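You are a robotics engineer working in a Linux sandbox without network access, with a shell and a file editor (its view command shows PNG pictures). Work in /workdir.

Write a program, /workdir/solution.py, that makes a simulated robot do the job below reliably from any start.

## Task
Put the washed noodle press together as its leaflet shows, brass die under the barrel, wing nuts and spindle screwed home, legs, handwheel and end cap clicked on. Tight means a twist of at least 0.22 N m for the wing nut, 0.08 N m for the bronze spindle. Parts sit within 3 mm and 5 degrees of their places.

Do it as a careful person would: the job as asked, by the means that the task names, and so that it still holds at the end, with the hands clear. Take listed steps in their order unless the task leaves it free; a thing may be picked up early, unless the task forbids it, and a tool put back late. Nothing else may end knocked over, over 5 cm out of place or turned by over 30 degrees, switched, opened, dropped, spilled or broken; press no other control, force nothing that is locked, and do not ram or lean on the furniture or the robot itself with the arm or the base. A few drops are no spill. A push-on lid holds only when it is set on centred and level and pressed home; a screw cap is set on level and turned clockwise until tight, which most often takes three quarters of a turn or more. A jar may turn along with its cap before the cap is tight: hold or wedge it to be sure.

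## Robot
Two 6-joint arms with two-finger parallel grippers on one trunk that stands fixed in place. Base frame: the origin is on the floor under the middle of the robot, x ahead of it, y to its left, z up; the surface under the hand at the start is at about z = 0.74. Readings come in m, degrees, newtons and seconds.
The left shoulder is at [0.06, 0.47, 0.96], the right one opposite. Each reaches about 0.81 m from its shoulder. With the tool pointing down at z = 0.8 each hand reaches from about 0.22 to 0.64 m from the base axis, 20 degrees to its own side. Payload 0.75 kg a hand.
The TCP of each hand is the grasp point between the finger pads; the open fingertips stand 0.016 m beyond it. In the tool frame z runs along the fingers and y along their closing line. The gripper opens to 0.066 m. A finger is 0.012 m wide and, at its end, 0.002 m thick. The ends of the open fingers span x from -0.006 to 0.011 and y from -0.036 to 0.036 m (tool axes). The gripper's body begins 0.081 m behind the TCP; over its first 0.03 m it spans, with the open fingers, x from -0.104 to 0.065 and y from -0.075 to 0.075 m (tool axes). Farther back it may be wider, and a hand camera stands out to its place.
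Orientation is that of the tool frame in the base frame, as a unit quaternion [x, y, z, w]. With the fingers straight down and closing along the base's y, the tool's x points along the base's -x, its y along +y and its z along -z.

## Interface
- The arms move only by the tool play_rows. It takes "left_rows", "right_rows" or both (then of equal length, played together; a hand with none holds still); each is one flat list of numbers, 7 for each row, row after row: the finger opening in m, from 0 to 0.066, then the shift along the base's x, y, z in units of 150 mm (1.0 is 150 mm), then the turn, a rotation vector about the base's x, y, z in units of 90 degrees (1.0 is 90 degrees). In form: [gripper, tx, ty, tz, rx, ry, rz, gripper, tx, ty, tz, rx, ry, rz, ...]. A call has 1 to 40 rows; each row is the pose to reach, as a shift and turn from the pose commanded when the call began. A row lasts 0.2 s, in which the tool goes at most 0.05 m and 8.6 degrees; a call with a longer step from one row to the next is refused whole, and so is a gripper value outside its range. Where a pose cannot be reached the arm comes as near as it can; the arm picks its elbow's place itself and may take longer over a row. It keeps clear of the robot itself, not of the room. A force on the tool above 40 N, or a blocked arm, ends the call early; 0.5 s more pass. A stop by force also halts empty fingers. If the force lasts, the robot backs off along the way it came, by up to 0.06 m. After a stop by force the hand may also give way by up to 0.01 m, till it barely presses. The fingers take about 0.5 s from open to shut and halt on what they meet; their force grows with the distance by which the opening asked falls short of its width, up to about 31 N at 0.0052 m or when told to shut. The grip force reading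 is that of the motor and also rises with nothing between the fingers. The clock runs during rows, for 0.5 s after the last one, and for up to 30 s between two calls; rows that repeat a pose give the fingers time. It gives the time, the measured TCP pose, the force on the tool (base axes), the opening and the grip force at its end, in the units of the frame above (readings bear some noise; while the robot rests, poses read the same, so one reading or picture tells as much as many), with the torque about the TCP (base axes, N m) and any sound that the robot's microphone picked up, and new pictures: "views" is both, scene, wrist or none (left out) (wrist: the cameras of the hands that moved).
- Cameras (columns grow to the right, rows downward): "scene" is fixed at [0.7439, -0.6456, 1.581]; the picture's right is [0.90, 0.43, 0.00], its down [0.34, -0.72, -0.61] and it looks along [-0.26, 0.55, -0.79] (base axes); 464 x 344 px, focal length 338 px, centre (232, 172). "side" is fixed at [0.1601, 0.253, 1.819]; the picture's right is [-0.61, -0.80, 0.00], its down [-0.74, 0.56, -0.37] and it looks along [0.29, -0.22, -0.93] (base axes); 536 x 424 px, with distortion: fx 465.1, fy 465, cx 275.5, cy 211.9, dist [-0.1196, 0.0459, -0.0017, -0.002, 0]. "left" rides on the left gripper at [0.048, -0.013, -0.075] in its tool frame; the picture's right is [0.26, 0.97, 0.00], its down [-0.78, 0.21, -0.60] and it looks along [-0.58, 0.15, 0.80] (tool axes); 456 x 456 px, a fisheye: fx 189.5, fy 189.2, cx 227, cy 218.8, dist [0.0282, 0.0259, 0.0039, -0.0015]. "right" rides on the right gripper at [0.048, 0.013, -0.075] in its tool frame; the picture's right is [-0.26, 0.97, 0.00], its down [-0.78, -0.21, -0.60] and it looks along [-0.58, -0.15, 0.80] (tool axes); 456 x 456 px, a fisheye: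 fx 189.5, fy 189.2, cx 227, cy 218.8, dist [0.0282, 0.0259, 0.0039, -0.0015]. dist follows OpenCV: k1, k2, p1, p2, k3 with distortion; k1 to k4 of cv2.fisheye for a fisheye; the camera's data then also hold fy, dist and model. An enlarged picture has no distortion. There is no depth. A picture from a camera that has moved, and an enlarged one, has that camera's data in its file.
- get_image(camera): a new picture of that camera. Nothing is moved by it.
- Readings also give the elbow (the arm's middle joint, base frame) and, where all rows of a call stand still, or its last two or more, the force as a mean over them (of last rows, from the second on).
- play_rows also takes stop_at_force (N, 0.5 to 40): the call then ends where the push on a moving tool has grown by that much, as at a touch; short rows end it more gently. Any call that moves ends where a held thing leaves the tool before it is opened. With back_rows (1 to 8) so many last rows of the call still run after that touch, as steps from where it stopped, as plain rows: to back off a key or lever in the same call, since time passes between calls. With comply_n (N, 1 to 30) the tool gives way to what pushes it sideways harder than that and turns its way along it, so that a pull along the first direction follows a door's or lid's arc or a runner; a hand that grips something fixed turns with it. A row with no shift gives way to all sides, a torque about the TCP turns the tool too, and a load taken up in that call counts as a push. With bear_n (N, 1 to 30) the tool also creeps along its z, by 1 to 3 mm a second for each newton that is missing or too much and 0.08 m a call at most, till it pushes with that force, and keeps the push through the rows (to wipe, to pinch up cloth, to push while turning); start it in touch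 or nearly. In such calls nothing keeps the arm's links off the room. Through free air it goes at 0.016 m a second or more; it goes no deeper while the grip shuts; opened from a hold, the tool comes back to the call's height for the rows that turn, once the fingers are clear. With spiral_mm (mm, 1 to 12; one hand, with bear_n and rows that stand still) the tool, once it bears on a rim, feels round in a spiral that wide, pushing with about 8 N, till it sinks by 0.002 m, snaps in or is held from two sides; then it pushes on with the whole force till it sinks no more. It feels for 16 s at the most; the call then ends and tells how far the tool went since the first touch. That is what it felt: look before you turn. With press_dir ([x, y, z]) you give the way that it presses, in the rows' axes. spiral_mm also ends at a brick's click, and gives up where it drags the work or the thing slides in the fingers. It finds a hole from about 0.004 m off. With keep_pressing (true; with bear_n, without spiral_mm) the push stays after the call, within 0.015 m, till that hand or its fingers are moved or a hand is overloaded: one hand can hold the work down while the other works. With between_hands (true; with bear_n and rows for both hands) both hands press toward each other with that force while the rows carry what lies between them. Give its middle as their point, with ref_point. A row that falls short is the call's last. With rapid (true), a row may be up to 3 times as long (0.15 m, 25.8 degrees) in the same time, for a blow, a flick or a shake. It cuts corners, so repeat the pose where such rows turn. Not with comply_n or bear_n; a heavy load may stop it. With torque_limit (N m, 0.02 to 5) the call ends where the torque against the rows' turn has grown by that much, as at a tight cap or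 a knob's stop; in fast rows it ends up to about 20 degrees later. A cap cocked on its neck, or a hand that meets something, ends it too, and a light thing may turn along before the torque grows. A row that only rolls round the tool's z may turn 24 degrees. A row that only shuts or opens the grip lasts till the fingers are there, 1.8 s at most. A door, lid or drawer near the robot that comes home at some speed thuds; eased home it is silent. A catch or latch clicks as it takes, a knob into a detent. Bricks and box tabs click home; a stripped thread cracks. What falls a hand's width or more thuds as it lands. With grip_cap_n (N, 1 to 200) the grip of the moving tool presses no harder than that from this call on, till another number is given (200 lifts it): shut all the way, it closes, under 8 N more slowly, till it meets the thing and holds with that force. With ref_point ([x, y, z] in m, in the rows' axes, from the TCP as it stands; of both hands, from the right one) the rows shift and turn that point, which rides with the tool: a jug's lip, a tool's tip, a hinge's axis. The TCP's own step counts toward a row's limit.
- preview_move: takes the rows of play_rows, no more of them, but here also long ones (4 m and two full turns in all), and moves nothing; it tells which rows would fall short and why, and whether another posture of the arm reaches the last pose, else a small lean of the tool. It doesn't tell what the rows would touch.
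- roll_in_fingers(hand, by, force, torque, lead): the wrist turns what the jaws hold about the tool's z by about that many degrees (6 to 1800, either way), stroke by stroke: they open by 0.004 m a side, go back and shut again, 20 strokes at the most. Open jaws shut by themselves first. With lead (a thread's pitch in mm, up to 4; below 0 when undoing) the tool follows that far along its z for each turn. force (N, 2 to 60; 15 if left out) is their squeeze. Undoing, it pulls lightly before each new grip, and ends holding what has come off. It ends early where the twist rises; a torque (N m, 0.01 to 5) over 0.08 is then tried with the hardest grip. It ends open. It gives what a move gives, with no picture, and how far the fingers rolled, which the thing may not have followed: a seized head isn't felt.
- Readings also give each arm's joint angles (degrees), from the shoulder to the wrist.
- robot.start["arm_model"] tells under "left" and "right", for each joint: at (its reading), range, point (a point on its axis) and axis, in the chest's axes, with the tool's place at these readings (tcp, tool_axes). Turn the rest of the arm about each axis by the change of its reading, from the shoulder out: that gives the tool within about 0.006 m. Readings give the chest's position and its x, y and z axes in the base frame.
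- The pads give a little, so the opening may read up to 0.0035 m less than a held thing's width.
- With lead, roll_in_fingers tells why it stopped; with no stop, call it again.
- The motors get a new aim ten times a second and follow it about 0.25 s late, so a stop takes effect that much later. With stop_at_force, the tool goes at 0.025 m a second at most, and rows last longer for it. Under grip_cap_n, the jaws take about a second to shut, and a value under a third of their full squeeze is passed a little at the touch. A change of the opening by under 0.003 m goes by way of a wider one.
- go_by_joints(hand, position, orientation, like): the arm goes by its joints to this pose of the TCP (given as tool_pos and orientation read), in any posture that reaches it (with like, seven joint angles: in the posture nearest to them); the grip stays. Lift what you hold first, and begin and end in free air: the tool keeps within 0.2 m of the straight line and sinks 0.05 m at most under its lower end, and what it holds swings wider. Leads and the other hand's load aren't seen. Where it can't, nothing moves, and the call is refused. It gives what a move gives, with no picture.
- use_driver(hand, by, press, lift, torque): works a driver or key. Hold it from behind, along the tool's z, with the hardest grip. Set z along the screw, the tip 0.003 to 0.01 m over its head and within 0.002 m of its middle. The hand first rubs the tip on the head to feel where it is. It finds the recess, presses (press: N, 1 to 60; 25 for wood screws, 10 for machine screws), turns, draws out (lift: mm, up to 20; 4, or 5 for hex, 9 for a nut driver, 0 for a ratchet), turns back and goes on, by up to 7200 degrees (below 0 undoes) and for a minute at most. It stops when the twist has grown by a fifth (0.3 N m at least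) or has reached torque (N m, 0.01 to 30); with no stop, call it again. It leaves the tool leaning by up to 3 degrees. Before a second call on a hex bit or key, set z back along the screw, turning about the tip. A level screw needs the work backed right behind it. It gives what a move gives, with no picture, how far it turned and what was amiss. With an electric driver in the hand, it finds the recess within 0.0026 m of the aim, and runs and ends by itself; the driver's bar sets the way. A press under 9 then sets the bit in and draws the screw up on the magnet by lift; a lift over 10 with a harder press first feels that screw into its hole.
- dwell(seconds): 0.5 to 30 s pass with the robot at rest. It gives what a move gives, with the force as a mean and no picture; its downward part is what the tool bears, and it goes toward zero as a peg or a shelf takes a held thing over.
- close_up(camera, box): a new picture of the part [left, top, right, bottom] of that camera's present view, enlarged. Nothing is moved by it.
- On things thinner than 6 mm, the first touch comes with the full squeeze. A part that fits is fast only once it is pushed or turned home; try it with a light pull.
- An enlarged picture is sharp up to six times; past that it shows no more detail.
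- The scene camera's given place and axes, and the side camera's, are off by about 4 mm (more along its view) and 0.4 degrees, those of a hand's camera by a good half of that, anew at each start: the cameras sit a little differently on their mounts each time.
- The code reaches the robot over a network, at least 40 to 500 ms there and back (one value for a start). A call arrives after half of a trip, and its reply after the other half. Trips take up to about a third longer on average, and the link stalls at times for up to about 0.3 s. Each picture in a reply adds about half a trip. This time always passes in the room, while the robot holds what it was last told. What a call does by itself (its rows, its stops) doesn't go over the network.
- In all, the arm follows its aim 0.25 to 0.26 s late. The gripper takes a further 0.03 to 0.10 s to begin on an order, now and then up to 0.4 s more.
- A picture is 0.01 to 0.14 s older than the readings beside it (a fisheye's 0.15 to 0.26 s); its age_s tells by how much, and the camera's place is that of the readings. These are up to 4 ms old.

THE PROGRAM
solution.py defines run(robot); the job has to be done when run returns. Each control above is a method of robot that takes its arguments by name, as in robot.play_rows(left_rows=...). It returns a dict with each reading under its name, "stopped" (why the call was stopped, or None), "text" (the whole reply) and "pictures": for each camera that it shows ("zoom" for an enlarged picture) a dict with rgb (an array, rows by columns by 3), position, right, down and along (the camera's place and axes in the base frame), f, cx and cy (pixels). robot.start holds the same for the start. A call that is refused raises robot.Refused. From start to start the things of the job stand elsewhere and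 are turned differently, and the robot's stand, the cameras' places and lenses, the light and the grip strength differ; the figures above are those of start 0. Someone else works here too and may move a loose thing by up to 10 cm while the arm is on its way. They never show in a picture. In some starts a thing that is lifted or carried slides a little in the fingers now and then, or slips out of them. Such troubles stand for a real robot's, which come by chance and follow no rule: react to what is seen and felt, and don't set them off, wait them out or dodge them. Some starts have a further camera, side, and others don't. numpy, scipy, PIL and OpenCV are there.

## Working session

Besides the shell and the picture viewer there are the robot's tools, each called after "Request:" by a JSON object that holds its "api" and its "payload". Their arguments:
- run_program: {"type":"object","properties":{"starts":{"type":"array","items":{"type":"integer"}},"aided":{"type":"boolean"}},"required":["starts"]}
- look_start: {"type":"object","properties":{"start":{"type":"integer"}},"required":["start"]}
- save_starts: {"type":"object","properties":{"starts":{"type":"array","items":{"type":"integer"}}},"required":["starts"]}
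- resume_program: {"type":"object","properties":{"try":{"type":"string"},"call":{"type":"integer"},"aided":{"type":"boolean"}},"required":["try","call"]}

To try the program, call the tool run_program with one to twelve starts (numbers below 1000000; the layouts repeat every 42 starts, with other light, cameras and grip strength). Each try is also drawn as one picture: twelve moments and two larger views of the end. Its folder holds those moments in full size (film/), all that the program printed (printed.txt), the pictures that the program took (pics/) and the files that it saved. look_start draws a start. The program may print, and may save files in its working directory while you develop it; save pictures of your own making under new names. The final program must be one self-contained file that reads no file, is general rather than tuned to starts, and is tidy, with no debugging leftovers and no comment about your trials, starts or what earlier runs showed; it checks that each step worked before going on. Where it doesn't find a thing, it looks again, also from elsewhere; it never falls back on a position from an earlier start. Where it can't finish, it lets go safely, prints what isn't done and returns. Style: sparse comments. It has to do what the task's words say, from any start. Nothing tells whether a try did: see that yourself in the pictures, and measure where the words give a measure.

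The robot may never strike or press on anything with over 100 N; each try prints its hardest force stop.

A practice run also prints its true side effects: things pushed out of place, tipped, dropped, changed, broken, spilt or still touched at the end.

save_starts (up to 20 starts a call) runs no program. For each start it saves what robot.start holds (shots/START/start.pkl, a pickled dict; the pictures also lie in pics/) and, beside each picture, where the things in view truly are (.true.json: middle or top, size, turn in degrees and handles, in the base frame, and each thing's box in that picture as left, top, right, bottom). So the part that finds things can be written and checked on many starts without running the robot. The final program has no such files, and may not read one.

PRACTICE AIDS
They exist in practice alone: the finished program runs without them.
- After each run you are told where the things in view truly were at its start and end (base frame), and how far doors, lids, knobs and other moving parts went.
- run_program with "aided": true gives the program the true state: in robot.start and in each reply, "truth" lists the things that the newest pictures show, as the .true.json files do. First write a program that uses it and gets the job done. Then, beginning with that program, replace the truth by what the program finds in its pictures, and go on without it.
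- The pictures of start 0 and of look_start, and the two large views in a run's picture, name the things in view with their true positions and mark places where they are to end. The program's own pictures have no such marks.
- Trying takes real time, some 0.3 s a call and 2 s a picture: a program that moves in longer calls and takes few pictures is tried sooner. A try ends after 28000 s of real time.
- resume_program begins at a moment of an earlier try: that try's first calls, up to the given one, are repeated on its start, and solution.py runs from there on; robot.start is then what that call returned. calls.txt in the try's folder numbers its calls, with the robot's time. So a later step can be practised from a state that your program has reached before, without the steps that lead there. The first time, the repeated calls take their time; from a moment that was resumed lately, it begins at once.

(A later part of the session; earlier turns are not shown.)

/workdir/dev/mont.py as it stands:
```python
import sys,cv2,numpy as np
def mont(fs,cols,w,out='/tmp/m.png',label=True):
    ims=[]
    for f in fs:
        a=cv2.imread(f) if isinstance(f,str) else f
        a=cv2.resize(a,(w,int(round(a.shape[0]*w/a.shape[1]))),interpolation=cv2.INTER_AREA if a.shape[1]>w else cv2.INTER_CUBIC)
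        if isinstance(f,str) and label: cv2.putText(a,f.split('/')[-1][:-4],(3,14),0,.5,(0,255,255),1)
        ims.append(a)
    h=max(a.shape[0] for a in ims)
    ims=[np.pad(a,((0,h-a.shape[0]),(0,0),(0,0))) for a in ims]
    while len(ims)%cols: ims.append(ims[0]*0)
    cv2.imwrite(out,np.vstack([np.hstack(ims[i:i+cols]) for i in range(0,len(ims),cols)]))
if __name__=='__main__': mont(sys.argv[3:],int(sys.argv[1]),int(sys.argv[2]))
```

View /tmp/m.png

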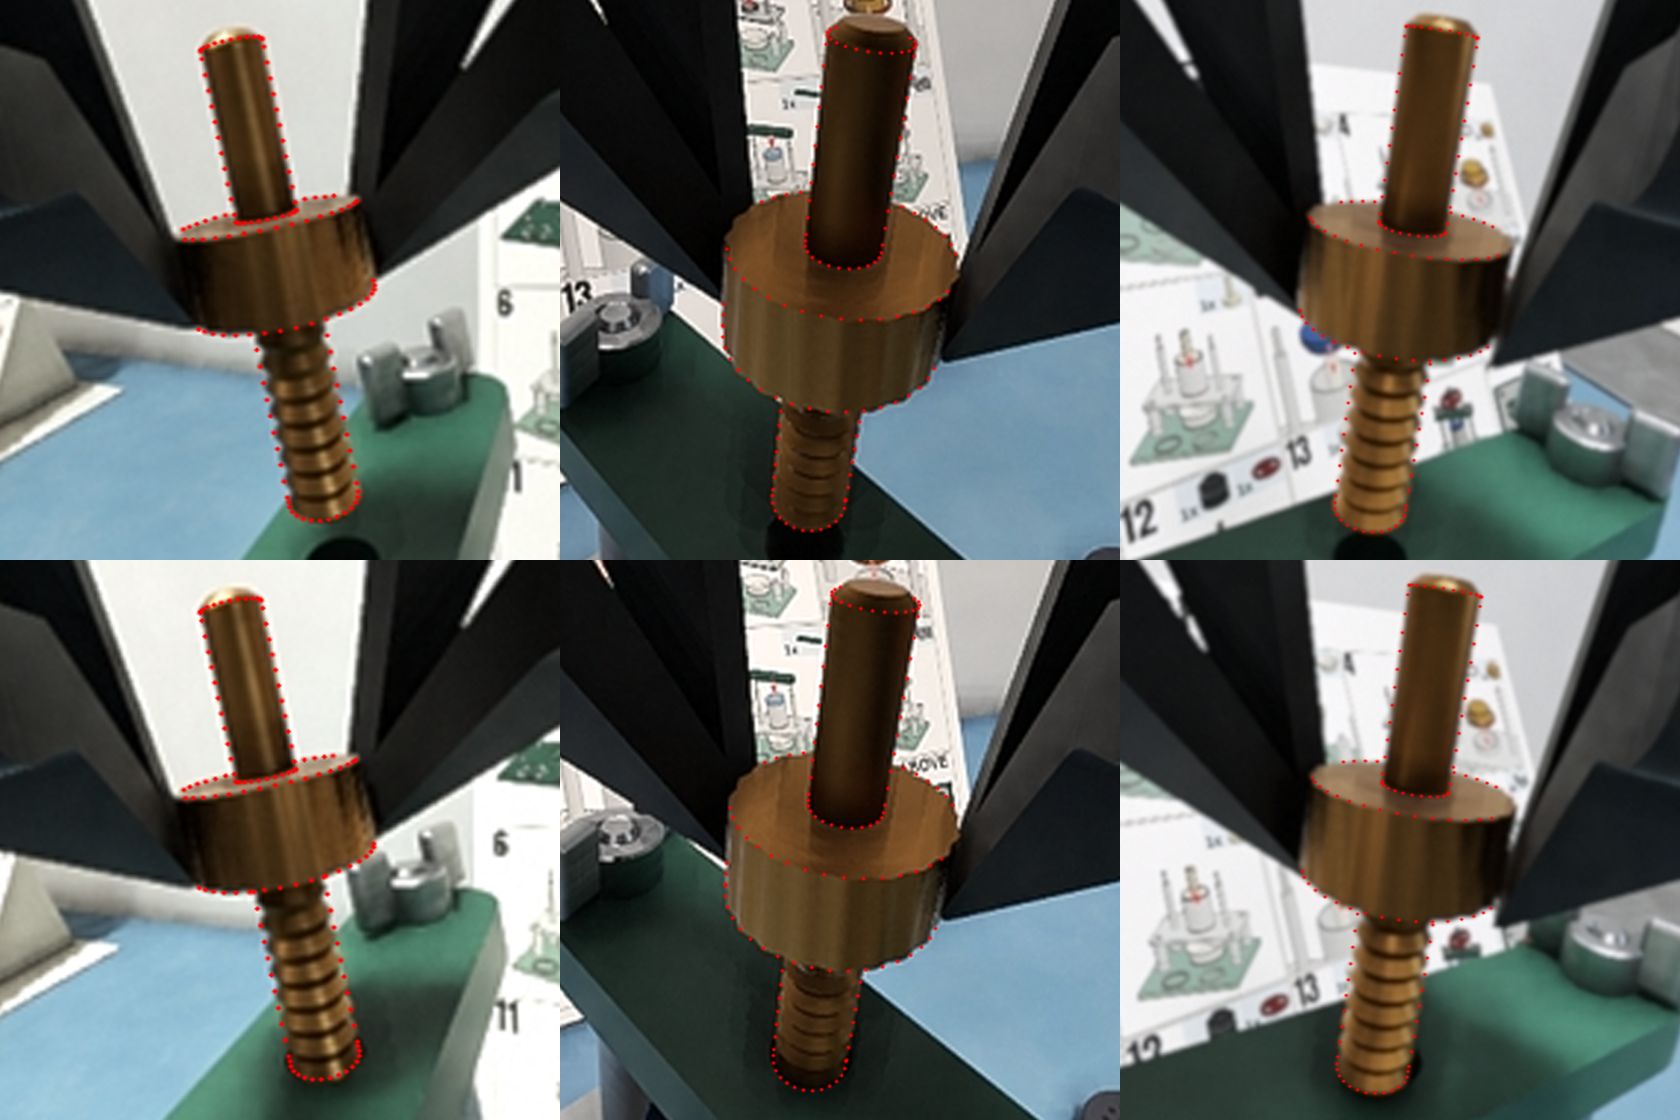

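```bash
cd /workdir; ls; wc -l src/*.py; cat dev/build.py; cat dev/stub.py; cat dev/lib.py
```

```text
bak
dev
pics
runs
shots
solution.py
src
start0
   265 src/a_geom.py
   187 src/b_parts.py
   231 src/c_vision.py
   329 src/d_arm.py
   229 src/e_search.py
   499 src/f_plan.py
   647 src/g_work.py
   192 src/h_screw.py
   172 src/i_job.py
  2751 total
import glob,re,sys
parts=[]
for f in sorted(glob.glob('/workdir/src/[a-z]_*.py')):
    lines=[l for l in open(f).read().split('\n') if not l.rstrip().endswith('# dev')]
    parts.append('\n'.join(lines).strip('\n'))
txt='\n\n\n'.join(parts)+'\n'
assert 'DEV' not in txt
compile(txt,'solution.py','exec')
open(sys.argv[1] if len(sys.argv)>1 else '/workdir/solution.py','w').write(txt)
print(len(txt.split('\n')),'lines')
import sys; sys.path.insert(0,'/workdir/dev')
from lib import *
def run(robot):
    dev_run(robot)
import pickle,sys,glob,os,time,traceback
class Dev:
    calls=0; n=0; t=0; job=None; shots=True; trace=[]
    def call(s,name,args,reply):
        s.calls+=1; s.t=reply.get('t',s.t)
        txt=reply['text']
        for line in txt.split('\n'):
            if any(w in line.lower() for w in('heard','stopped','reach')): s.note('  >>',line[:160])
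        if 'truth' in reply: s.truth=reply['truth']
    def note(s,*a,quiet=False):
        f=lambda x: '['+' '.join(f'{v:.3f}' if np.abs(x).max()<1 and len(x)<3 else f'{v:.1f}' for v in x)+']' if isinstance(x,np.ndarray) else f'{x:.2f}' if isinstance(x,(float,np.floating)) else str(x)
        open('log.txt','a').write(f'{s.calls} {s.t:.0f}s '+' '.join(map(f,a))+'\n')
    last=99; skip=()
    def trouble(s,e):
        tb=traceback.extract_tb(e.__traceback__); s.note('TROUBLE',repr(e)[:90],'<'.join(f.name for f in tb[::-1][:4]))
    def step(s,job):
        k=19-len(job.todo)
        while k in s.skip: job.todo.pop(0); k+=1
        save_state(job,k)
        if k>=s.last: raise Done()
        s.note('=== STEP',k,job.todo[0].name)
    def show(s,name,views,bodies):
        if not s.shots: return
        os.makedirs('dbg',exist_ok=True)
        for k,v in enumerate(views): cv2.imwrite(f'dbg/{s.calls:04d}_{name}{k}.jpg',draw(v,bodies,1.3))
        pickle.dump(([ (v.rgb,{k:x for k,x in v.__dict__.items() if k not in('rgb','_slopes','blockers')},[(SNAME.get(id(b[0])),)+b[1:] for b in v.blockers]) for v in views],[(SNAME.get(id(b[0])),b[1]) for b in bodies]),open(f'dbg/{s.calls:04d}_{name}.pkl','wb')) if os.environ.get('KEEP') else None
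DEV=Dev()
class Done(Exception): pass
for _f in sorted(glob.glob('/workdir/src/[a-z]_*.py')): exec(compile(open(_f).read(),_f,'exec'))
UNITS=np.array([MM]*3+[DEG]*3)
ALLSH={**SHAPES,'f-':FINGER_SHAPES[-1],'f+':FINGER_SHAPES[1],'body':BODY_SHAPE,'limb':LIMB}; SNAME={id(v):k for k,v in ALLSH.items()}
np.set_printoptions(suppress=True,linewidth=200,precision=2)
from mont import mont
def draw(v,bodies,scale=1.5,others=(),im=None,col=(0,0,255)):
    if im is None: im=cv2.resize(v.rgb[:,:,::-1],None,fx=scale,fy=scale,interpolation=cv2.INTER_CUBIC)
    for s,T in bodies:
        P,D=v.visible_edges(s,T,[(o,p,-.12*MM) for o,p in bodies if p is not T]+list(others))
        if not len(P): continue
        for u in (v.project(P)+.5)*scale-.5: cv2.circle(im,tuple(int(round(a*8)) for a in u),7,col,-1,cv2.LINE_AA,3)
    return im
def readpose(r,h): return frame(r[h+'_tool_pos'],Rotation.from_quat(r[h+'_orientation']).as_matrix())
SH={'left':np.array([.06,.47,.96]),'right':np.array([.06,-.47,.96])}
class Pk(pickle.Pickler):
    def persistent_id(s,o):
        if isinstance(o,Shape): return ('s',SNAME[id(o)])
        if isinstance(o,Kind): return ('k',o.name)
        if o is getattr(s,'robot',s): return ('r',0)
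class Un(pickle.Unpickler):
    def persistent_load(s,p): return ALLSH[p[1]] if p[0]=='s' else KINDS[p[1]] if p[0]=='k' else s.robot
def save_state(job,k):
    sc=job.scene; keep=sc.apart,sc.height,sc.bare; sc.apart,sc.height,sc.bare=[a.astype(np.float16) for a in keep]
    pics=job.link.last.pop('pictures',None)
    with open(f'state_{k}.pkl','wb') as f: p=Pk(f); p.robot=job.link.robot; p.dump((job,k,DEV.calls,DEV.t))
    sc.apart,sc.height,sc.bare=keep; DEV.note('STATE',k,'call',DEV.calls)
def upgrade(job):
    job.scene.__dict__.setdefault('daring',0.)
    for k,v in dict(carry=None,lost=None,todo=[],shut_in=[]).items(): job.__dict__.setdefault(k,v)
    for t in job.scene.things:
        t.__dict__.setdefault('faintest',t.kind.faintest if t.kind else 0); t.__dict__.setdefault('quality',0.); t.__dict__.setdefault('refuted',[])
    for a in job.arms: a.__dict__.setdefault('load',0.); a.__dict__.setdefault('strength',MOST_LIFT)
    return job
def load_state(path,robot=None):
    with open(path,'rb') as f: u=Un(f); u.robot=robot; job,k,calls,t=u.load()
    sc=job.scene; sc.apart,sc.height,sc.bare=[a.astype(np.float32) for a in (sc.apart,sc.height,sc.bare)]
    return upgrade(job),k,calls,t
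def dev_run(robot,last=99,resume=None,extra=None,skip=()):
    t0=time.time(); DEV.last,DEV.skip=last,skip; msg='ok'
    try:
        if resume:
            job,first,DEV.calls,DEV.t=load_state(resume,robot); job.link.last.update(robot.start)
            for a in job.active: a.resync()
            if extra: extra(job)
            job.work()
        else:
            job=Job(robot); job.assemble()
        save_state(job,19); job.stand_down()
    except Done: msg='done'
    except Exception as e:
        DEV.note('FAIL',traceback.format_exc()); msg='FAIL '+repr(e)[:100]
        if isinstance(e,Setback): job.stand_down()
    print(msg,f'calls {DEV.calls} t {DEV.t:.0f} real {time.time()-t0:.0f} cpu {time.process_time():.0f}')
```

```bash
cd /workdir; cat src/g_work.py
```

```text
# ---------------------------------------------------------------- looking

SURE, PASSABLE = 0.7, 0.6
TOURS = (((0.4, 0.36), (0.62, 0.3), (0.42, 0.1), (0.42, -0.1), (0.62, -0.28), (0.4, -0.34)), ((0.5, -0.4), (0.5, -0.15), (0.5, 0.15), (0.5, 0.43)))


def root(cov):
    return np.linalg.cholesky(cov + np.diag([0.1 * MM] * 3 + [0.02 * DEG] * 3) ** 2)


def moved_pivot(spread, old, new):
    """Errors given as shift and turn about one point, as they look about another."""
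    return np.vstack([spread[:3] - skews(new - old) @ spread[3:], spread[3:]])


def aligned(T, like, period):
    """T turned about its own axis, by what leaves it looking the same, to be nearest to like."""
    turn = yaw_of(inv(T) @ like)
    return spin(T, turn - wrap(turn, period) if period else turn)


def upright(T):
    return flat(*T[:3, 3], yaw_of(T))


class Workplace:
    """The two arms, the cameras and what is known of the bench."""

    def __init__(self, robot):
        self.link, self.scene = Link(robot), Scene()
        self.arms = [Arm(self.link, hand) for hand in HANDS]
        self.fixed = {name: View(picture) for name, picture in robot.start["pictures"].items() if name not in HANDS}
        self.parks = {arm.hand: self.best_park(arm) for arm in self.arms}
        self.active, self.base, self.carry, self.lost = list(self.arms), None, None, None

    # ---- moving

    def best_park(self, arm):
        side = 1 if arm.hand == "left" else -1
        P = grid(np.arange(0.28, 0.72, 0.02), np.arange(-0.44, 0.5, 0.02), BENCH + 0.02).reshape(-1, 3)

        def hides(T):
            bodies = arm_bodies(arm.shoulder, arm.joints(T))
            return sum((2 if name == "scene" else 1) * (view.hidden(P, bodies) & view.inside(view.project(P))).sum() for name, view in self.fixed.items())

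        parks = [frame(arm.shoulder + [0.24 * np.cos(a), 0.24 * np.sin(a), 0.1], tool_turn(a, 0)) for a in side * DEG * np.array([-20, 10, 55, -50, -80])]
        return min(parks, key=hides)

    def travel(self, arm, goal):
        for other in self.active:
            if other is not arm:
                self.park(other)
        self.active = [arm]
        arm.follow(route(self.scene, arm, goal), learn=False)

    def park(self, arm):
        if arm in self.active:
            arm.follow(route(self.scene, arm, arm.true_of(self.parks[arm.hand])), learn=False)
            self.active = [a for a in self.active if a is not arm]

    # ---- finding

    def tiles(self, name):
        """Enlarged pictures of the whole bench from a fixed camera."""
        lens = self.fixed[name]
        P = np.concatenate([grid(np.linspace(*WORK_AREA[:, 0], 20), np.linspace(*WORK_AREA[:, 1], 40), z) for z in (BENCH, BENCH + 0.06)])
        uv = lens.project(P.reshape(-1, 3))
        uv = uv[lens.inside(uv, 0)]
        size, views = lens.size / 2.6, []
        if len(uv) < 50:
            return views
        low, high = uv.min(0), np.maximum(uv.max(0), uv.min(0) + size)
        counts = np.ceil((high - low) / (size - 6)).astype(int)
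        for corner in itertools.product(*(np.linspace(low[k], high[k] - size[k], counts[k]) for k in (0, 1))):
            box = np.r_[corner, corner + size]
            if np.all((uv > box[:2]) & (uv < box[2:]), 1).sum() > 12:
                box = np.clip(box, 0, np.tile(lens.size, 2)).astype(int).tolist()
                views.append(View(self.link.call("close_up", camera=name, box=box)["pictures"]["zoom"]))
        for view in views:
            view.pose = lens.pose @ inv(lens.given) @ view.given
            view.blockers = [b for arm in self.arms for b in arm_bodies(arm.shoulder, arm.angles)]
        return views

    def fixed_views(self):
        for arm in self.arms:
            self.park(arm)
        return {name: views for name in self.fixed for views in [self.tiles(name)] if views}

    def find_base(self, groups):
        fits = []
        for views in groups.values():
            for score, T in search([Sheet(views)], KINDS["base"])[:1]:
                fit = fit_body(views, SHAPES["base"], T, spread_of([4, 4, 0], [0, 0, 2]))
                DEV.note("base", score, fit.quality, fit.count)  # dev
                if score > PASSABLE and fit.quality > 0.45:
                    fits.append(fit)
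        if not fits:
            return False
        best = max(fits, key=lambda f: f.quality * f.count).pose
        agreeing = [gap(best, f.pose) for f in fits if abs(gap(best, f.pose)[5]) < 3 * DEG]
        self.base = Thing(KINDS["base"], nudged(best, np.mean(agreeing, 0)))
        self.base.fitted = True
        for name in groups.keys() & self.fixed.keys():
            views = groups[name]
            before = views[0].pose.copy()
            fit = fit_camera(views, [self.base.body], before, spread_of(6, 0.45))
            self.fixed[name].pose = fit.pose @ inv(before) @ self.fixed[name].pose
        return True

    def claim(self, sheets, thing):
        self.scene.things.append(thing)
        for sheet in sheets:
            sheet.cover(*thing.body)

    def find_all(self, groups, least):
        """Searches the pictures for every part; tells the names of those not found."""
        sheets, missing = [Sheet(views) for views in groups], []
        self.scene.things = []
        self.claim(sheets, self.base)
        for kind in list(KINDS.values())[1:]:
            found = []
            for score, T in search(sheets, kind):
                if score > least and len(found) < kind.count and self.vacant(kind, T):
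                    DEV.note("found", kind.name, score, T[:2, 3], yaw_of(T) / DEG, quiet=True)  # dev
                    found.append(Thing(kind, T))
                    self.claim(sheets, found[-1])
                    if kind.name == "seal":
                        self.claim(sheets, Thing(None, flat(*T[:2, 3], BENCH), SHAPES["stand"]))
            missing += [kind.name] * (kind.count - len(found)) * (kind.name != "holder")
        self.scene.map_clutter(sheets)
        return missing

    def vacant(self, kind, T):
        P = apply(T, kind.inner)
        return all(t.shape.distance(apply(inv(t.pose), P)).min() > -1 * MM for t in self.scene.things)

    def locate(self, arm, views, tool, things):
        """The true pose of the hand, from known things in its pictures."""
        q = arm.angles
        spread = 1.3 * root(arm.misreading.predict(q)[1] + np.diag([0.6 * MM] * 3 + [0.2 * DEG] * 3) ** 2)
        rest = [(t.shape, t.pose, 2 * MM) for t in self.scene.things if t not in things]
        fit = fit_camera(views, [t.body for t in things], tool, spread, rest)
        DEV.note("locate", fit.quality, fit.count, gap(tool, fit.pose) / UNITS)  # dev
        if fit.quality < 0.4 or fit.count < 50:
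            return None
        loose = 0.0 if all(t.fitted for t in things) else 1.5 * MM
        arm.misreading.add(q, gap(arm.read, fit.pose), fit.cov + np.diag([loose, loose, loose, 0, 0, 0]) ** 2)
        return fit.pose

    def overlook(self, arm, centre, height, tilt, swing=0.0, sharp=False):
        """Looks down on a part of the bench; gives the pictures once the hand's pose in them is known."""
        out = unit((centre - arm.shoulder) * [1, 1, 0])
        T = frame(centre * [1, 1, 0] + UP * (BENCH + height), tool_turn(np.arctan2(out[1], out[0]) + swing, tilt))
        while arm.margin(T) < 0.02 and norm(T[:3, 3] - arm.shoulder) > 0.3:
            T = shifted(T, -0.01 * out)
        while self.scene.room(arm, T, OPEN, close=False)[0] < 0.025 and T[2, 3] < BENCH + 0.36:
            T = shifted(T, 0.015 * UP - 0.008 * out)
        arm.opening = OPEN
        self.travel(arm, T)
        spots = [centre + rot(UP * a) @ out * 0.07 for a in (-2.2, 2.2)] if sharp else []
        views, tool = arm.views(*[(spot, 0.13) for spot in spots], whole=True)
        found = self.locate(arm, views, tool, self.scene.things) if self.base else tool
        DEV.show("overlook", views[-1:], [t.body for t in self.scene.things])  # dev
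        return views if found is not None else None

    def tour(self, spots):
        looks = [self.overlook(self.arms[y < 0], np.array([x, y, BENCH]), 0.22, 0.0, sharp=True) for x, y in spots]
        return [views for views in looks if views]

    def survey(self):
        """Finds the base and the parts, and learns how the arms misread their poses."""
        for arm in self.arms:
            arm.resync()
        groups = self.fixed_views()
        spots = [(0.44, 0.08), (0.44, -0.08), (0.4, 0.2)]
        while not self.find_base(groups):
            if not spots:
                raise Setback("the press base is not to be seen")
            groups["hand"] = self.tour([spots.pop(0)])[0]
        groups = list(groups.values())
        missing = self.find_all(groups, SURE)
        DEV.note("missing", missing)  # dev
        axis = self.base.pose[:3, 3]
        for arm in self.arms:
            side = 1 if arm.hand == "left" else -1
            for centre, height, tilt, swing in ((axis + [-0.08, side * 0.08, 0], 0.22, 12, 0), (axis + [-0.07, side * 0.07, 0], 0.18, 32, 25 * side),
                                                (np.array([0.42, side * 0.24, BENCH]), 0.2, 12, -25 * side)):
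                with contextlib.suppress(Stuck):
                    self.overlook(arm, centre, height, tilt * DEG, swing * DEG)
        if missing:
            groups += self.tour(TOURS[0])
            if self.find_all(groups, SURE):
                self.find_all(groups, PASSABLE)

    def nearest_arm(self, point):
        return min(self.arms, key=lambda arm: norm(arm.shoulder - point) - 0.1 * (arm in self.active))

    def inspect(self, arm, thing, pose):
        """Fits a thing's edges near a pose, in a fresh picture."""
        views, tool = arm.views((apply(pose, thing.shape.middle), thing.shape.radius + 0.03), whole=True)
        self.locate(arm, views, tool, [t for t in self.scene.things if t.fitted and t is not thing])
        fit = fit_body(views[:1], thing.shape, pose, spread_of([1.5, 1.5, 3], [4, 4, 4 * bool(thing.kind.period)]), self.scene.covers(thing))
        DEV.note("inspect", thing.name, fit.quality, fit.count, gap(pose, fit.pose) / UNITS)  # dev
        DEV.show("inspect", views[:1], [(thing.shape, fit.pose)])  # dev
        return fit

    def search_in(self, groups, thing, area, least):
        """Searches pictures for a thing that is not in the scene; tells whether it was found and put there."""
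        sheets, kind = [Sheet(views) for views in groups if views], copy.copy(thing.kind)
        if thing.pose is not None:
            kind.rests = BENCH
        for sheet, other in itertools.product(sheets, self.scene.things):
            sheet.cover(*other.body)
        for score, T in search(sheets, kind, area) if sheets else ():
            DEV.note("searched", kind.name, score, T[:2, 3], yaw_of(T) / DEG)  # dev
            refuted = sum(norm(T[:3, 3] - place) < 8 * MM for place in thing.refuted)
            clutter = thing.pose is not None and self.scene.lookup(self.scene.apart, T[:3, 3]) == 0
            if score > (SURE if clutter else least) and refuted < 2 + (score > SURE) and self.vacant(kind, T):
                thing.faintest = kind.faintest - 0.06 * (refuted > 0)
                thing.pose, thing.fitted = T, False
                self.scene.add_found(thing)
                return True
        return False

    def search_near(self, thing):
        centre = thing.pose[:3, 3]
        views = self.overlook(self.nearest_arm(centre), centre, 0.2, 0.0, sharp=True)
        area = np.clip(centre[:2] + [[-0.15], [0.15]], *(WORK_AREA + [[-0.04], [0.06]]))
        return self.search_in([views], thing, area, SURE)

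    def search_widely(self, thing):
        if self.search_in(self.fixed_views().values(), thing, WORK_AREA, SURE):
            return True
        return any(self.search_in(self.tour(spots), thing, WORK_AREA, PASSABLE) for spots in TOURS)

    def lose(self, thing):
        """Notes that a thing has to be looked for, beginning where it was last."""
        if self.carry and self.carry.thing is thing:
            arm = self.carry.arm
            thing.pose = arm.true_of(arm.read) @ thing.pose
            self.carry, arm.held, arm.load = None, None, 0.0
        else:
            self.scene.things.remove(thing)
        self.lost = thing


# ---------------------------------------------------------------- handling

class Handling(Workplace):
    """Takes things, and sets them down or into their seats."""

    def sight(self, arm, thing, doubt):
        """Measures where a thing stands from the hand; gives the hand's true pose."""
        centre = apply(thing.pose, thing.shape.middle)
        views, tool = arm.views((centre, thing.shape.radius + 0.022))
        own = spread_of([doubt, doubt, 0.3], [0, 0, doubt * 0.03 / thing.kind.size * bool(thing.kind.period)])
        hand = moved_pivot(1.2 * root(arm.misreading.predict(arm.angles)[1]), tool[:3, 3], centre)
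        fit = fit_body(views, thing.shape, thing.pose, root(own @ own.T + hand @ hand.T), self.scene.covers(thing), most=70)
        DEV.note("sight", thing.name, fit.quality, fit.count, gap(thing.pose, fit.pose) / UNITS)  # dev
        DEV.show("sight", views, [(thing.shape, fit.pose)])  # dev
        if fit.quality < thing.faintest:
            thing.refuted.append(thing.pose[:3, 3])
            self.lose(thing)
            raise Setback("it is not where it was")
        pose = flat(*fit.pose[:2, 3], thing.pose[2, 3], yaw_of(fit.pose))
        true = pose @ inv(fit.pose) @ tool
        cov = moved_pivot(root(fit.cov + own @ own.T + np.diag([2 * MM, 2 * MM, 0.3 * MM, 0, 0, 3 * DEG]) ** 2), centre, tool[:3, 3])
        arm.misreading.add(arm.angles, gap(arm.read, true), cov @ cov.T)
        thing.pose = pose
        return true

    def steer(self, arm, tool, aim):
        """The read pose that brings the hand from its true pose now, tool, to aim."""
        return arm.read_of(nudged(aim, gap(tool, arm.true_of(arm.read))))

    def reach_for(self, plan):
        """Sets the open fingers at the grasp and closes them; gives the read pose that they were aimed at."""
        arm, grasp, thing = plan.arm, plan.grasp, plan.thing
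        turn = yaw_of(inv(thing.pose) @ plan.source)
        away = standoff(self.scene, arm, plan.source @ grasp.pose, grasp.opening, thing)[0]
        arm.opening = grasp.opening
        self.travel(arm, shifted(plan.source @ grasp.pose, away))
        tool = self.sight(arm, thing, 4)
        aim = spin(thing.pose, turn) @ grasp.pose
        arm.line(self.steer(arm, tool, shifted(aim, 0.85 * away)), self.steer(arm, tool, shifted(aim, 3 * MM * UP)))
        tool = self.sight(arm, thing, 1)
        aim = self.steer(arm, tool, spin(thing.pose, turn) @ grasp.pose)
        for _ in range(3):
            arm.line(aim)
            DEV.note("at grasp", gap(aim, arm.read) / UNITS)  # dev
            if norm(gap(aim, arm.read)[:3]) < 2 * MM:
                break
        if grasp.force:
            arm.grip(min(grasp.opening, grasp.width + 5 * MM), 0.0, force=grasp.force)
< truncated lines 295-368 >
...tool[:3, 1]], tool[:3, 3])
                      for slide in np.arange(0, 0.036, 7 * MM) for pitch in (0, -9, 9)]
            others = [fit_from(start, 2.5) for start in starts if pinched(start)]
            others = [f for f in others if pinched(f.pose) and f.count > 0.6 * fit.count and f.quality > fit.quality + 0.07]
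            DEV.note("sought", fit.quality, len(others))  # dev
            fit = max(others, key=lambda f: f.quality * np.sqrt(f.count), default=fit)
        pose = inv(tool) @ (fit.pose if held.kind.period else aligned(fit.pose, T, 0))
        DEV.note("feel", fit.quality, fit.count, gap(held.pose, pose) / UNITS)  # dev
        DEV.show("feel", views, [(held.shape, fit.pose)])  # dev
        if fit.quality < held.faintest - 0.04 or not free and (blurred or fit.count < 25):
            return False
        held.pose, held.quality = pose, fit.quality
        return True

    def measure(self, arm, seat, doubt, free):
        """The hand's true pose by the seat, with the held thing and the seat measured in the same pictures."""
        held = arm.held
        centre = (apply(arm.true_of(arm.read) @ held.pose, held.shape.middle) + seat.pose[:3, 3] + UP * seat.clear) / 2
        views, tool = arm.views((centre, held.shape.radius + 0.03), whole=True)
        if not self.feel(arm, views[:1], tool, doubt, free) and free and seat.host:
            raise Setback("it is not to be made out in the fingers")
        for view in views:
            view.blockers.append((held.shape, tool @ held.pose, 1 * MM))
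        located = self.locate(arm, views, tool, [t for t in self.scene.things if t.fitted or not seat.host])
        true = tool if located is None else located
        if seat.host:
            host, loose = self.scene.named(seat.host)[0], 4 if located is None else 1
            fit = fit_body(views[:1], host.shape, host.pose, spread_of([0.6, 0.6, 0.3], 0) * loose, self.scene.covers(host))
            DEV.note("host", fit.quality, fit.count, gap(host.pose, fit.pose)[:3] / MM)  # dev
            if fit.quality > 0.4:
                true = shifted(true, host.pose[:3, 3] - fit.pose[:3, 3])
            elif located is None:
                raise Setback("the press is not to be made out from here")
        DEV.show("measure", views, [t.body for t in self.scene.things] + [(held.shape, true @ held.pose)])  # dev
        return true

    def seek(self, arm, over, widest):
        """Bears lightly on a rim and feels round the read pose over in a spiral; gives the shift to where the held thing sank."""
        level = arm.read[2, 3]
        over = shifted(over, (level - over[2, 3] - 0.5 * MM) * UP)
        radii = np.sqrt(np.arange(0.6 ** 2, widest ** 2, 0.27))
        spiral = np.c_[np.cos(6 * radii), np.sin(6 * radii), 0 * radii] * radii[:, None] * MM
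        for stretch in np.array_split(spiral, len(spiral) // 5 + 1):
            arm.follow([arm.joints(shifted(over, d)) for d in stretch], learn=False, force=-4 * UP)
            DEV.note("seek", norm(stretch[-1]) / MM, gap(over, arm.read) / UNITS, arm.reading("ft_force"))  # dev
            if arm.read[2, 3] < level - 1.3 * MM:
                shift = (arm.read - over)[:3, 3] * [1, 1, 0]
                return unit(shift) * min(norm(shift), norm(stretch[-1]) + 0.3 * MM)
        return None

    def stir(self, arm, angle, radius, rise=0.0):
        """Turns the held thing to and fro and moves it round in small circles, bearing lightly unless it is to rise."""
        here, centre = arm.read, (arm.true_of(arm.read) @ arm.held.pose)[:3, 3]
        path = []
        for part in np.arange(1, 17) / 16:
            sway = about(2, 4 * np.pi * part)[:, 0] * radius * np.sin(np.pi * part)
            move = np.r_[sway + UP * (rise * part - 0.5 * MM), UP * angle * np.sin(2 * np.pi * part)]
            path.append(arm.joints(nudged(here, move, centre)))
        arm.follow(path, learn=False, force=-4 * UP * (rise == 0))

    def lower(self, arm, seated, entries):
        """Lowers the hand to a read pose through openings at these heights; tells how far it stays above."""
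        def sink(stop):
            arm.line(shifted(seated, stop * UP), pace=3 * MM, learn=False)
            DEV.note("lowered", stop / MM, gap(seated, arm.read) / UNITS)  # dev
            return arm.read[2, 3] - seated[2, 3]

        for entry in entries:
            stop = max(entry - 6 * MM, -1.5 * MM)
            left = sink(stop)
            if left > entry - min(2.5 * MM, 0.4 * entry):
                shift = self.seek(arm, seated, 4.3 if entry > 6 * MM else 1.6 + 0.6 * min(self.carry.tries, 3))
                if shift is not None:
                    seated = shifted(seated, shift)
                elif entry > 6 * MM:
                    return left
            if arm.held.kind.large and entry > 0.015:
                for angle in (1, 2, 3):
                    left = sink(entry - 11 * MM)
                    if left > entry - 8 * MM:
                        self.stir(arm, angle * DEG, 0.0)
                    else:
                        break
                else:
                    return left
        left = sink(-1.5 * MM)
        for radius in (1.5 * MM, 2.5 * MM):
            if left > 4.5 * MM:
                self.stir(arm, 1 * DEG, radius)
                left = sink(-3 * MM)
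        return left

    def clicked(self, since):
        """Whether the last that was heard of a catch, after so many sounds, is that it took."""
        return [s for s in self.link.sounds[since:] if s in ("snap", "pop")][-1:] == ["snap"]

    def press(self, arm, since, most):
        """Presses down, harder by steps until a catch takes, and eases off slowly."""
        q, force = arm.angles, 0.0
        for level in (6, 11, 17, 24):
            if self.clicked(since) or level > most:
                break
            arm.push(q, [-UP * f for f in np.linspace(force, level, 5)[1:]])
            q, force = arm.angles, level
            DEV.note("pressed", force, arm.reading("ft_force"))  # dev
        if force:
            arm.push(q, [-UP * f for f in np.linspace(force, 1.5, int(force / 2) + 2)[1:]])

    def workable(self, plan, seat):
        """Whether the hand has reach and room at the goal, with the thing as it lies in the fingers."""
        tools = np.array([shifted(plan.goal, h * UP) @ inv(plan.thing.pose) for h in (0, seat.rise)])
        return plan.arm.margin(tools).min() + self.scene.daring > 0 and self.scene.room(plan.arm, tools[0], plan.grasp.release)[0] > -2.5 * MM

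    def hover(self, plan, seat):
        """Lines the held thing up just above a seat; gives the read pose that will seat it."""
        arm, held, goal = plan.arm, plan.thing, plan.goal
        start = shifted(goal, (seat.rise + 5 * MM) * UP) @ inv(held.pose)
        heavy = arm.overload(arm.true_joints(start), held) > 0
        if heavy:
            start = shifted(start, 8 * MM * (UP + unit(arm.shoulder - start[:3, 3])))
        arrived = heavy and norm(gap(arm.true_of(arm.read) @ held.pose, goal)[:2]) < 0.015
        if not arrived:
            self.travel(arm, start)
        for k in range(5):
            tool = self.measure(arm, seat, 0.7 if k else 1.5, not arrived)
            if not self.workable(plan, seat):
                raise Setback("it has slid in the fingers")
            aim, miss = goal @ inv(held.pose), gap(tool @ held.pose, goal)
            DEV.note("hover", miss / UNITS, arm.overload(arm.angles, held))  # dev
            highest = -miss[2] if heavy else np.inf
            if k == 4 or k and norm(miss[:2]) < 2 * MM and norm(miss[3:]) < 2 * DEG:
                break
            arm.line(self.steer(arm, tool, shifted(aim, min(seat.rise, highest) * UP)))
        seated = self.steer(arm, tool, aim)
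        for k in range(3):
            arm.line(shifted(seated, UP * min(seat.clear + (4 - k) * MM, highest)))
            DEV.note("above", gap(seated, arm.read) / UNITS)  # dev
            if norm(gap(seated, arm.read)[:2]) < 0.6 * MM:
                break
        return seated

    def put(self, plan, seat):
        """Brings the held thing into a seat, and makes sure of that while it is still held."""
        arm, since = plan.arm, len(self.link.sounds)
        left = self.lower(arm, self.hover(plan, seat), seat.entries)
        if seat.force and left < 0.012:
            self.press(arm, since, seat.force)
        DEV.note("inside", left / MM, self.clicked(since))  # dev
        if seat.host and not (seat.click and self.clicked(since)):
            tool = self.measure(arm, seat, 1.0, False)
            miss = gap(plan.goal, tool @ arm.held.pose)
            DEV.note("seen at", miss / UNITS)  # dev
            if miss[2] > np.clip(min(seat.entries, default=0) - 2 * MM, 2.8 * MM, 7.5 * MM) or norm(miss[:2]) > 3.5 * MM:
                raise Setback("it did not go in")

    def let_go(self, plan):
        arm, thing = plan.arm, plan.thing
        self.carry, arm.held, arm.load, thing.pose = None, None, 0.0, upright(plan.goal)
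        self.scene.things.append(thing)
        arm.grip(plan.grasp.release)
        self.withdraw(arm, thing)

    def withdraw(self, arm, thing):
        away = standoff(self.scene, arm, arm.true_of(arm.read), arm.opening, thing)[0]
        arm.line(shifted(arm.read, away), learn=False)

    def regain(self):
        """Gets the working hand clear after a setback, and finds out whether it still has its load."""
        self.link.call("dwell", seconds=0.8)
        with contextlib.suppress(Setback):
            self.check_hold()
        for arm in self.active:
            if arm.held:
                if not arm.overtaxed:
                    if self.scene.room(arm, arm.true_of(arm.read), arm.width, arm.held.body, close=False)[0] < 1 * MM:
                        self.stir(arm, 0.0, 1.5 * MM, 0.01)
                    arm.line(shifted(arm.read, free_height(self.scene, arm, np.arange(0, 0.081, 0.005)) * UP), pace=3 * MM, learn=False)
                continue
            if arm.opening < 2 * MM:
                arm.grip(min(arm.width + 0.014, OPEN))
            with self.scene.changed([self.lost] if self.lost and self.lost.pose[2, 3] < BENCH + 0.015 else []):
                if self.scene.room(arm, arm.true_of(arm.read), arm.opening, close=False)[0] < 0.01:
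                    self.withdraw(arm, self.lost)

    def look_at(self, thing, pose):
        """Goes where the hand's camera has a free view of a pose, and fits the thing there."""
        arm = self.nearest_arm(pose[:3, 3])
        out = unit((pose[:3, 3] - arm.shoulder) * [1, 1, 0])
        self.overlook(arm, pose[:3, 3] - 0.05 * out, pose[2, 3] - BENCH + thing.shape.high[2] + 0.06, 25 * DEG)
        return self.inspect(arm, thing, pose)

    def strayed(self, thing):
        """Whether a thing that is not seen in its seat turns up on the bench."""
        self.scene.things.remove(thing)
        try:
            return self.search_near(thing) or self.search_in(self.fixed_views().values(), thing, WORK_AREA, SURE)
        finally:
            if thing not in self.scene.things:
                self.scene.things.append(thing)

    def confirm(self, arm, seat, thing):
        """Looks whether a thing that was let go sits in its seat."""
        def astray(fit):
            off = gap(thing.pose, fit.pose)
            return norm(off[:2]) > 3.5 * MM or abs(off[2]) > 3.5 * MM or norm(off[3:5]) > 7 * DEG

        fit = self.inspect(arm, thing, thing.pose)
        if fit.quality < thing.faintest or astray(fit):
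            fit = self.look_at(thing, thing.pose)
        if fit.quality < thing.faintest - 0.05 and self.strayed(thing):
            raise Setback("it has fallen out of its seat")
        if fit.quality > thing.faintest and astray(fit) and not seat.click:
            thing.pose = upright(fit.pose)
            raise Setback("it sits askew")

    def tamp(self, thing):
        """Clicks a part home that stands in its seat, with the fingertips on top of it."""
        since, plan = len(self.link.sounds), plan_tamp(self.scene, self.arms, thing)
        DEV.note("TAMP", plan.cost, plan.arm and plan.arm.hand, plan.grasp and 180 - lean_of(plan.grasp.pose) / DEG)  # dev
        if np.isfinite(plan.cost):
            self.reach_for(plan)
            self.press(plan.arm, since, 24)
            self.withdraw(plan.arm, thing)
        if not self.clicked(since):
            raise Setback("it does not click")

    def refind(self, seat):
        """Looks for the lost part, also in its seat."""
        thing = self.lost or Thing(KINDS[seat.name], None)
        if thing.pose is None or not self.search_near(thing):
            for pose in () if thing.pose is None else (thing.pose, aligned(seat.pose, thing.pose, seat.period)):
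                if norm(pose[:2, 3] - thing.pose[:2, 3]) < 0.03 and lean_of(pose) < 0.1 * DEG:
                    fit = self.look_at(thing, pose)
                    if fit.quality > thing.faintest + 0.08:
                        thing.pose = flat(*fit.pose[:2, 3], pose[2, 3], yaw_of(fit.pose))
                        self.scene.things.append(thing)
                        break
            else:
                if not self.search_widely(thing):
                    raise Missing("it is not to be found")
        self.lost = None

    def loose(self, name):
        return [t for t in self.scene.named(name) if not t.fitted]

    def advance(self, seat):
        """Moves a part once: into its seat, or to a better place on the bench."""
        if self.lost or not (self.carry or self.loose(seat.name)):
            self.refind(seat)
        if not self.carry:
            plan = cheapest(plan_move(self.scene, self.arms, thing, seat) for thing in ([seat.meant] if seat.meant else self.loose(seat.name)))
            if not np.isfinite(plan.cost):
                raise Stuck("no hand can take it to its place")
            DEV.note("PLAN", seat.name, plan.arm.hand, plan.cost, "drag" if plan.dragging else "rest" if plan.resting else "seat", "tilt", 180 - lean_of(plan.grasp.pose) / DEG, plan.source[:2, 3], plan.goal[:2, 3])  # dev
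            if plan.dragging:
                return self.drag(plan)
            self.take(plan)
        plan, since = self.carry, len(self.link.sounds)
        self.set_down(seat)
        if plan.resting:
            return None
        if seat.host:
            self.confirm(plan.arm, seat, plan.thing)
        if seat.click and not self.clicked(since):
            self.tamp(plan.thing)
        plan.thing.fitted, seat.part = bool(seat.host), plan.thing
        return None

    def set_down(self, seat):
        plan = self.carry

        def place():
            return Seat(seat.name, plan.goal) if plan.resting else seat

        if plan.tries > 1 and not plan.arm.overtaxed or not self.workable(plan, place()):
            replan(self.scene, plan, seat)
            DEV.note("REPLAN", plan.resting, plan.goal[:2, 3])  # dev
        plan.tries += 1
        self.put(plan, place())
        self.let_go(plan)
```

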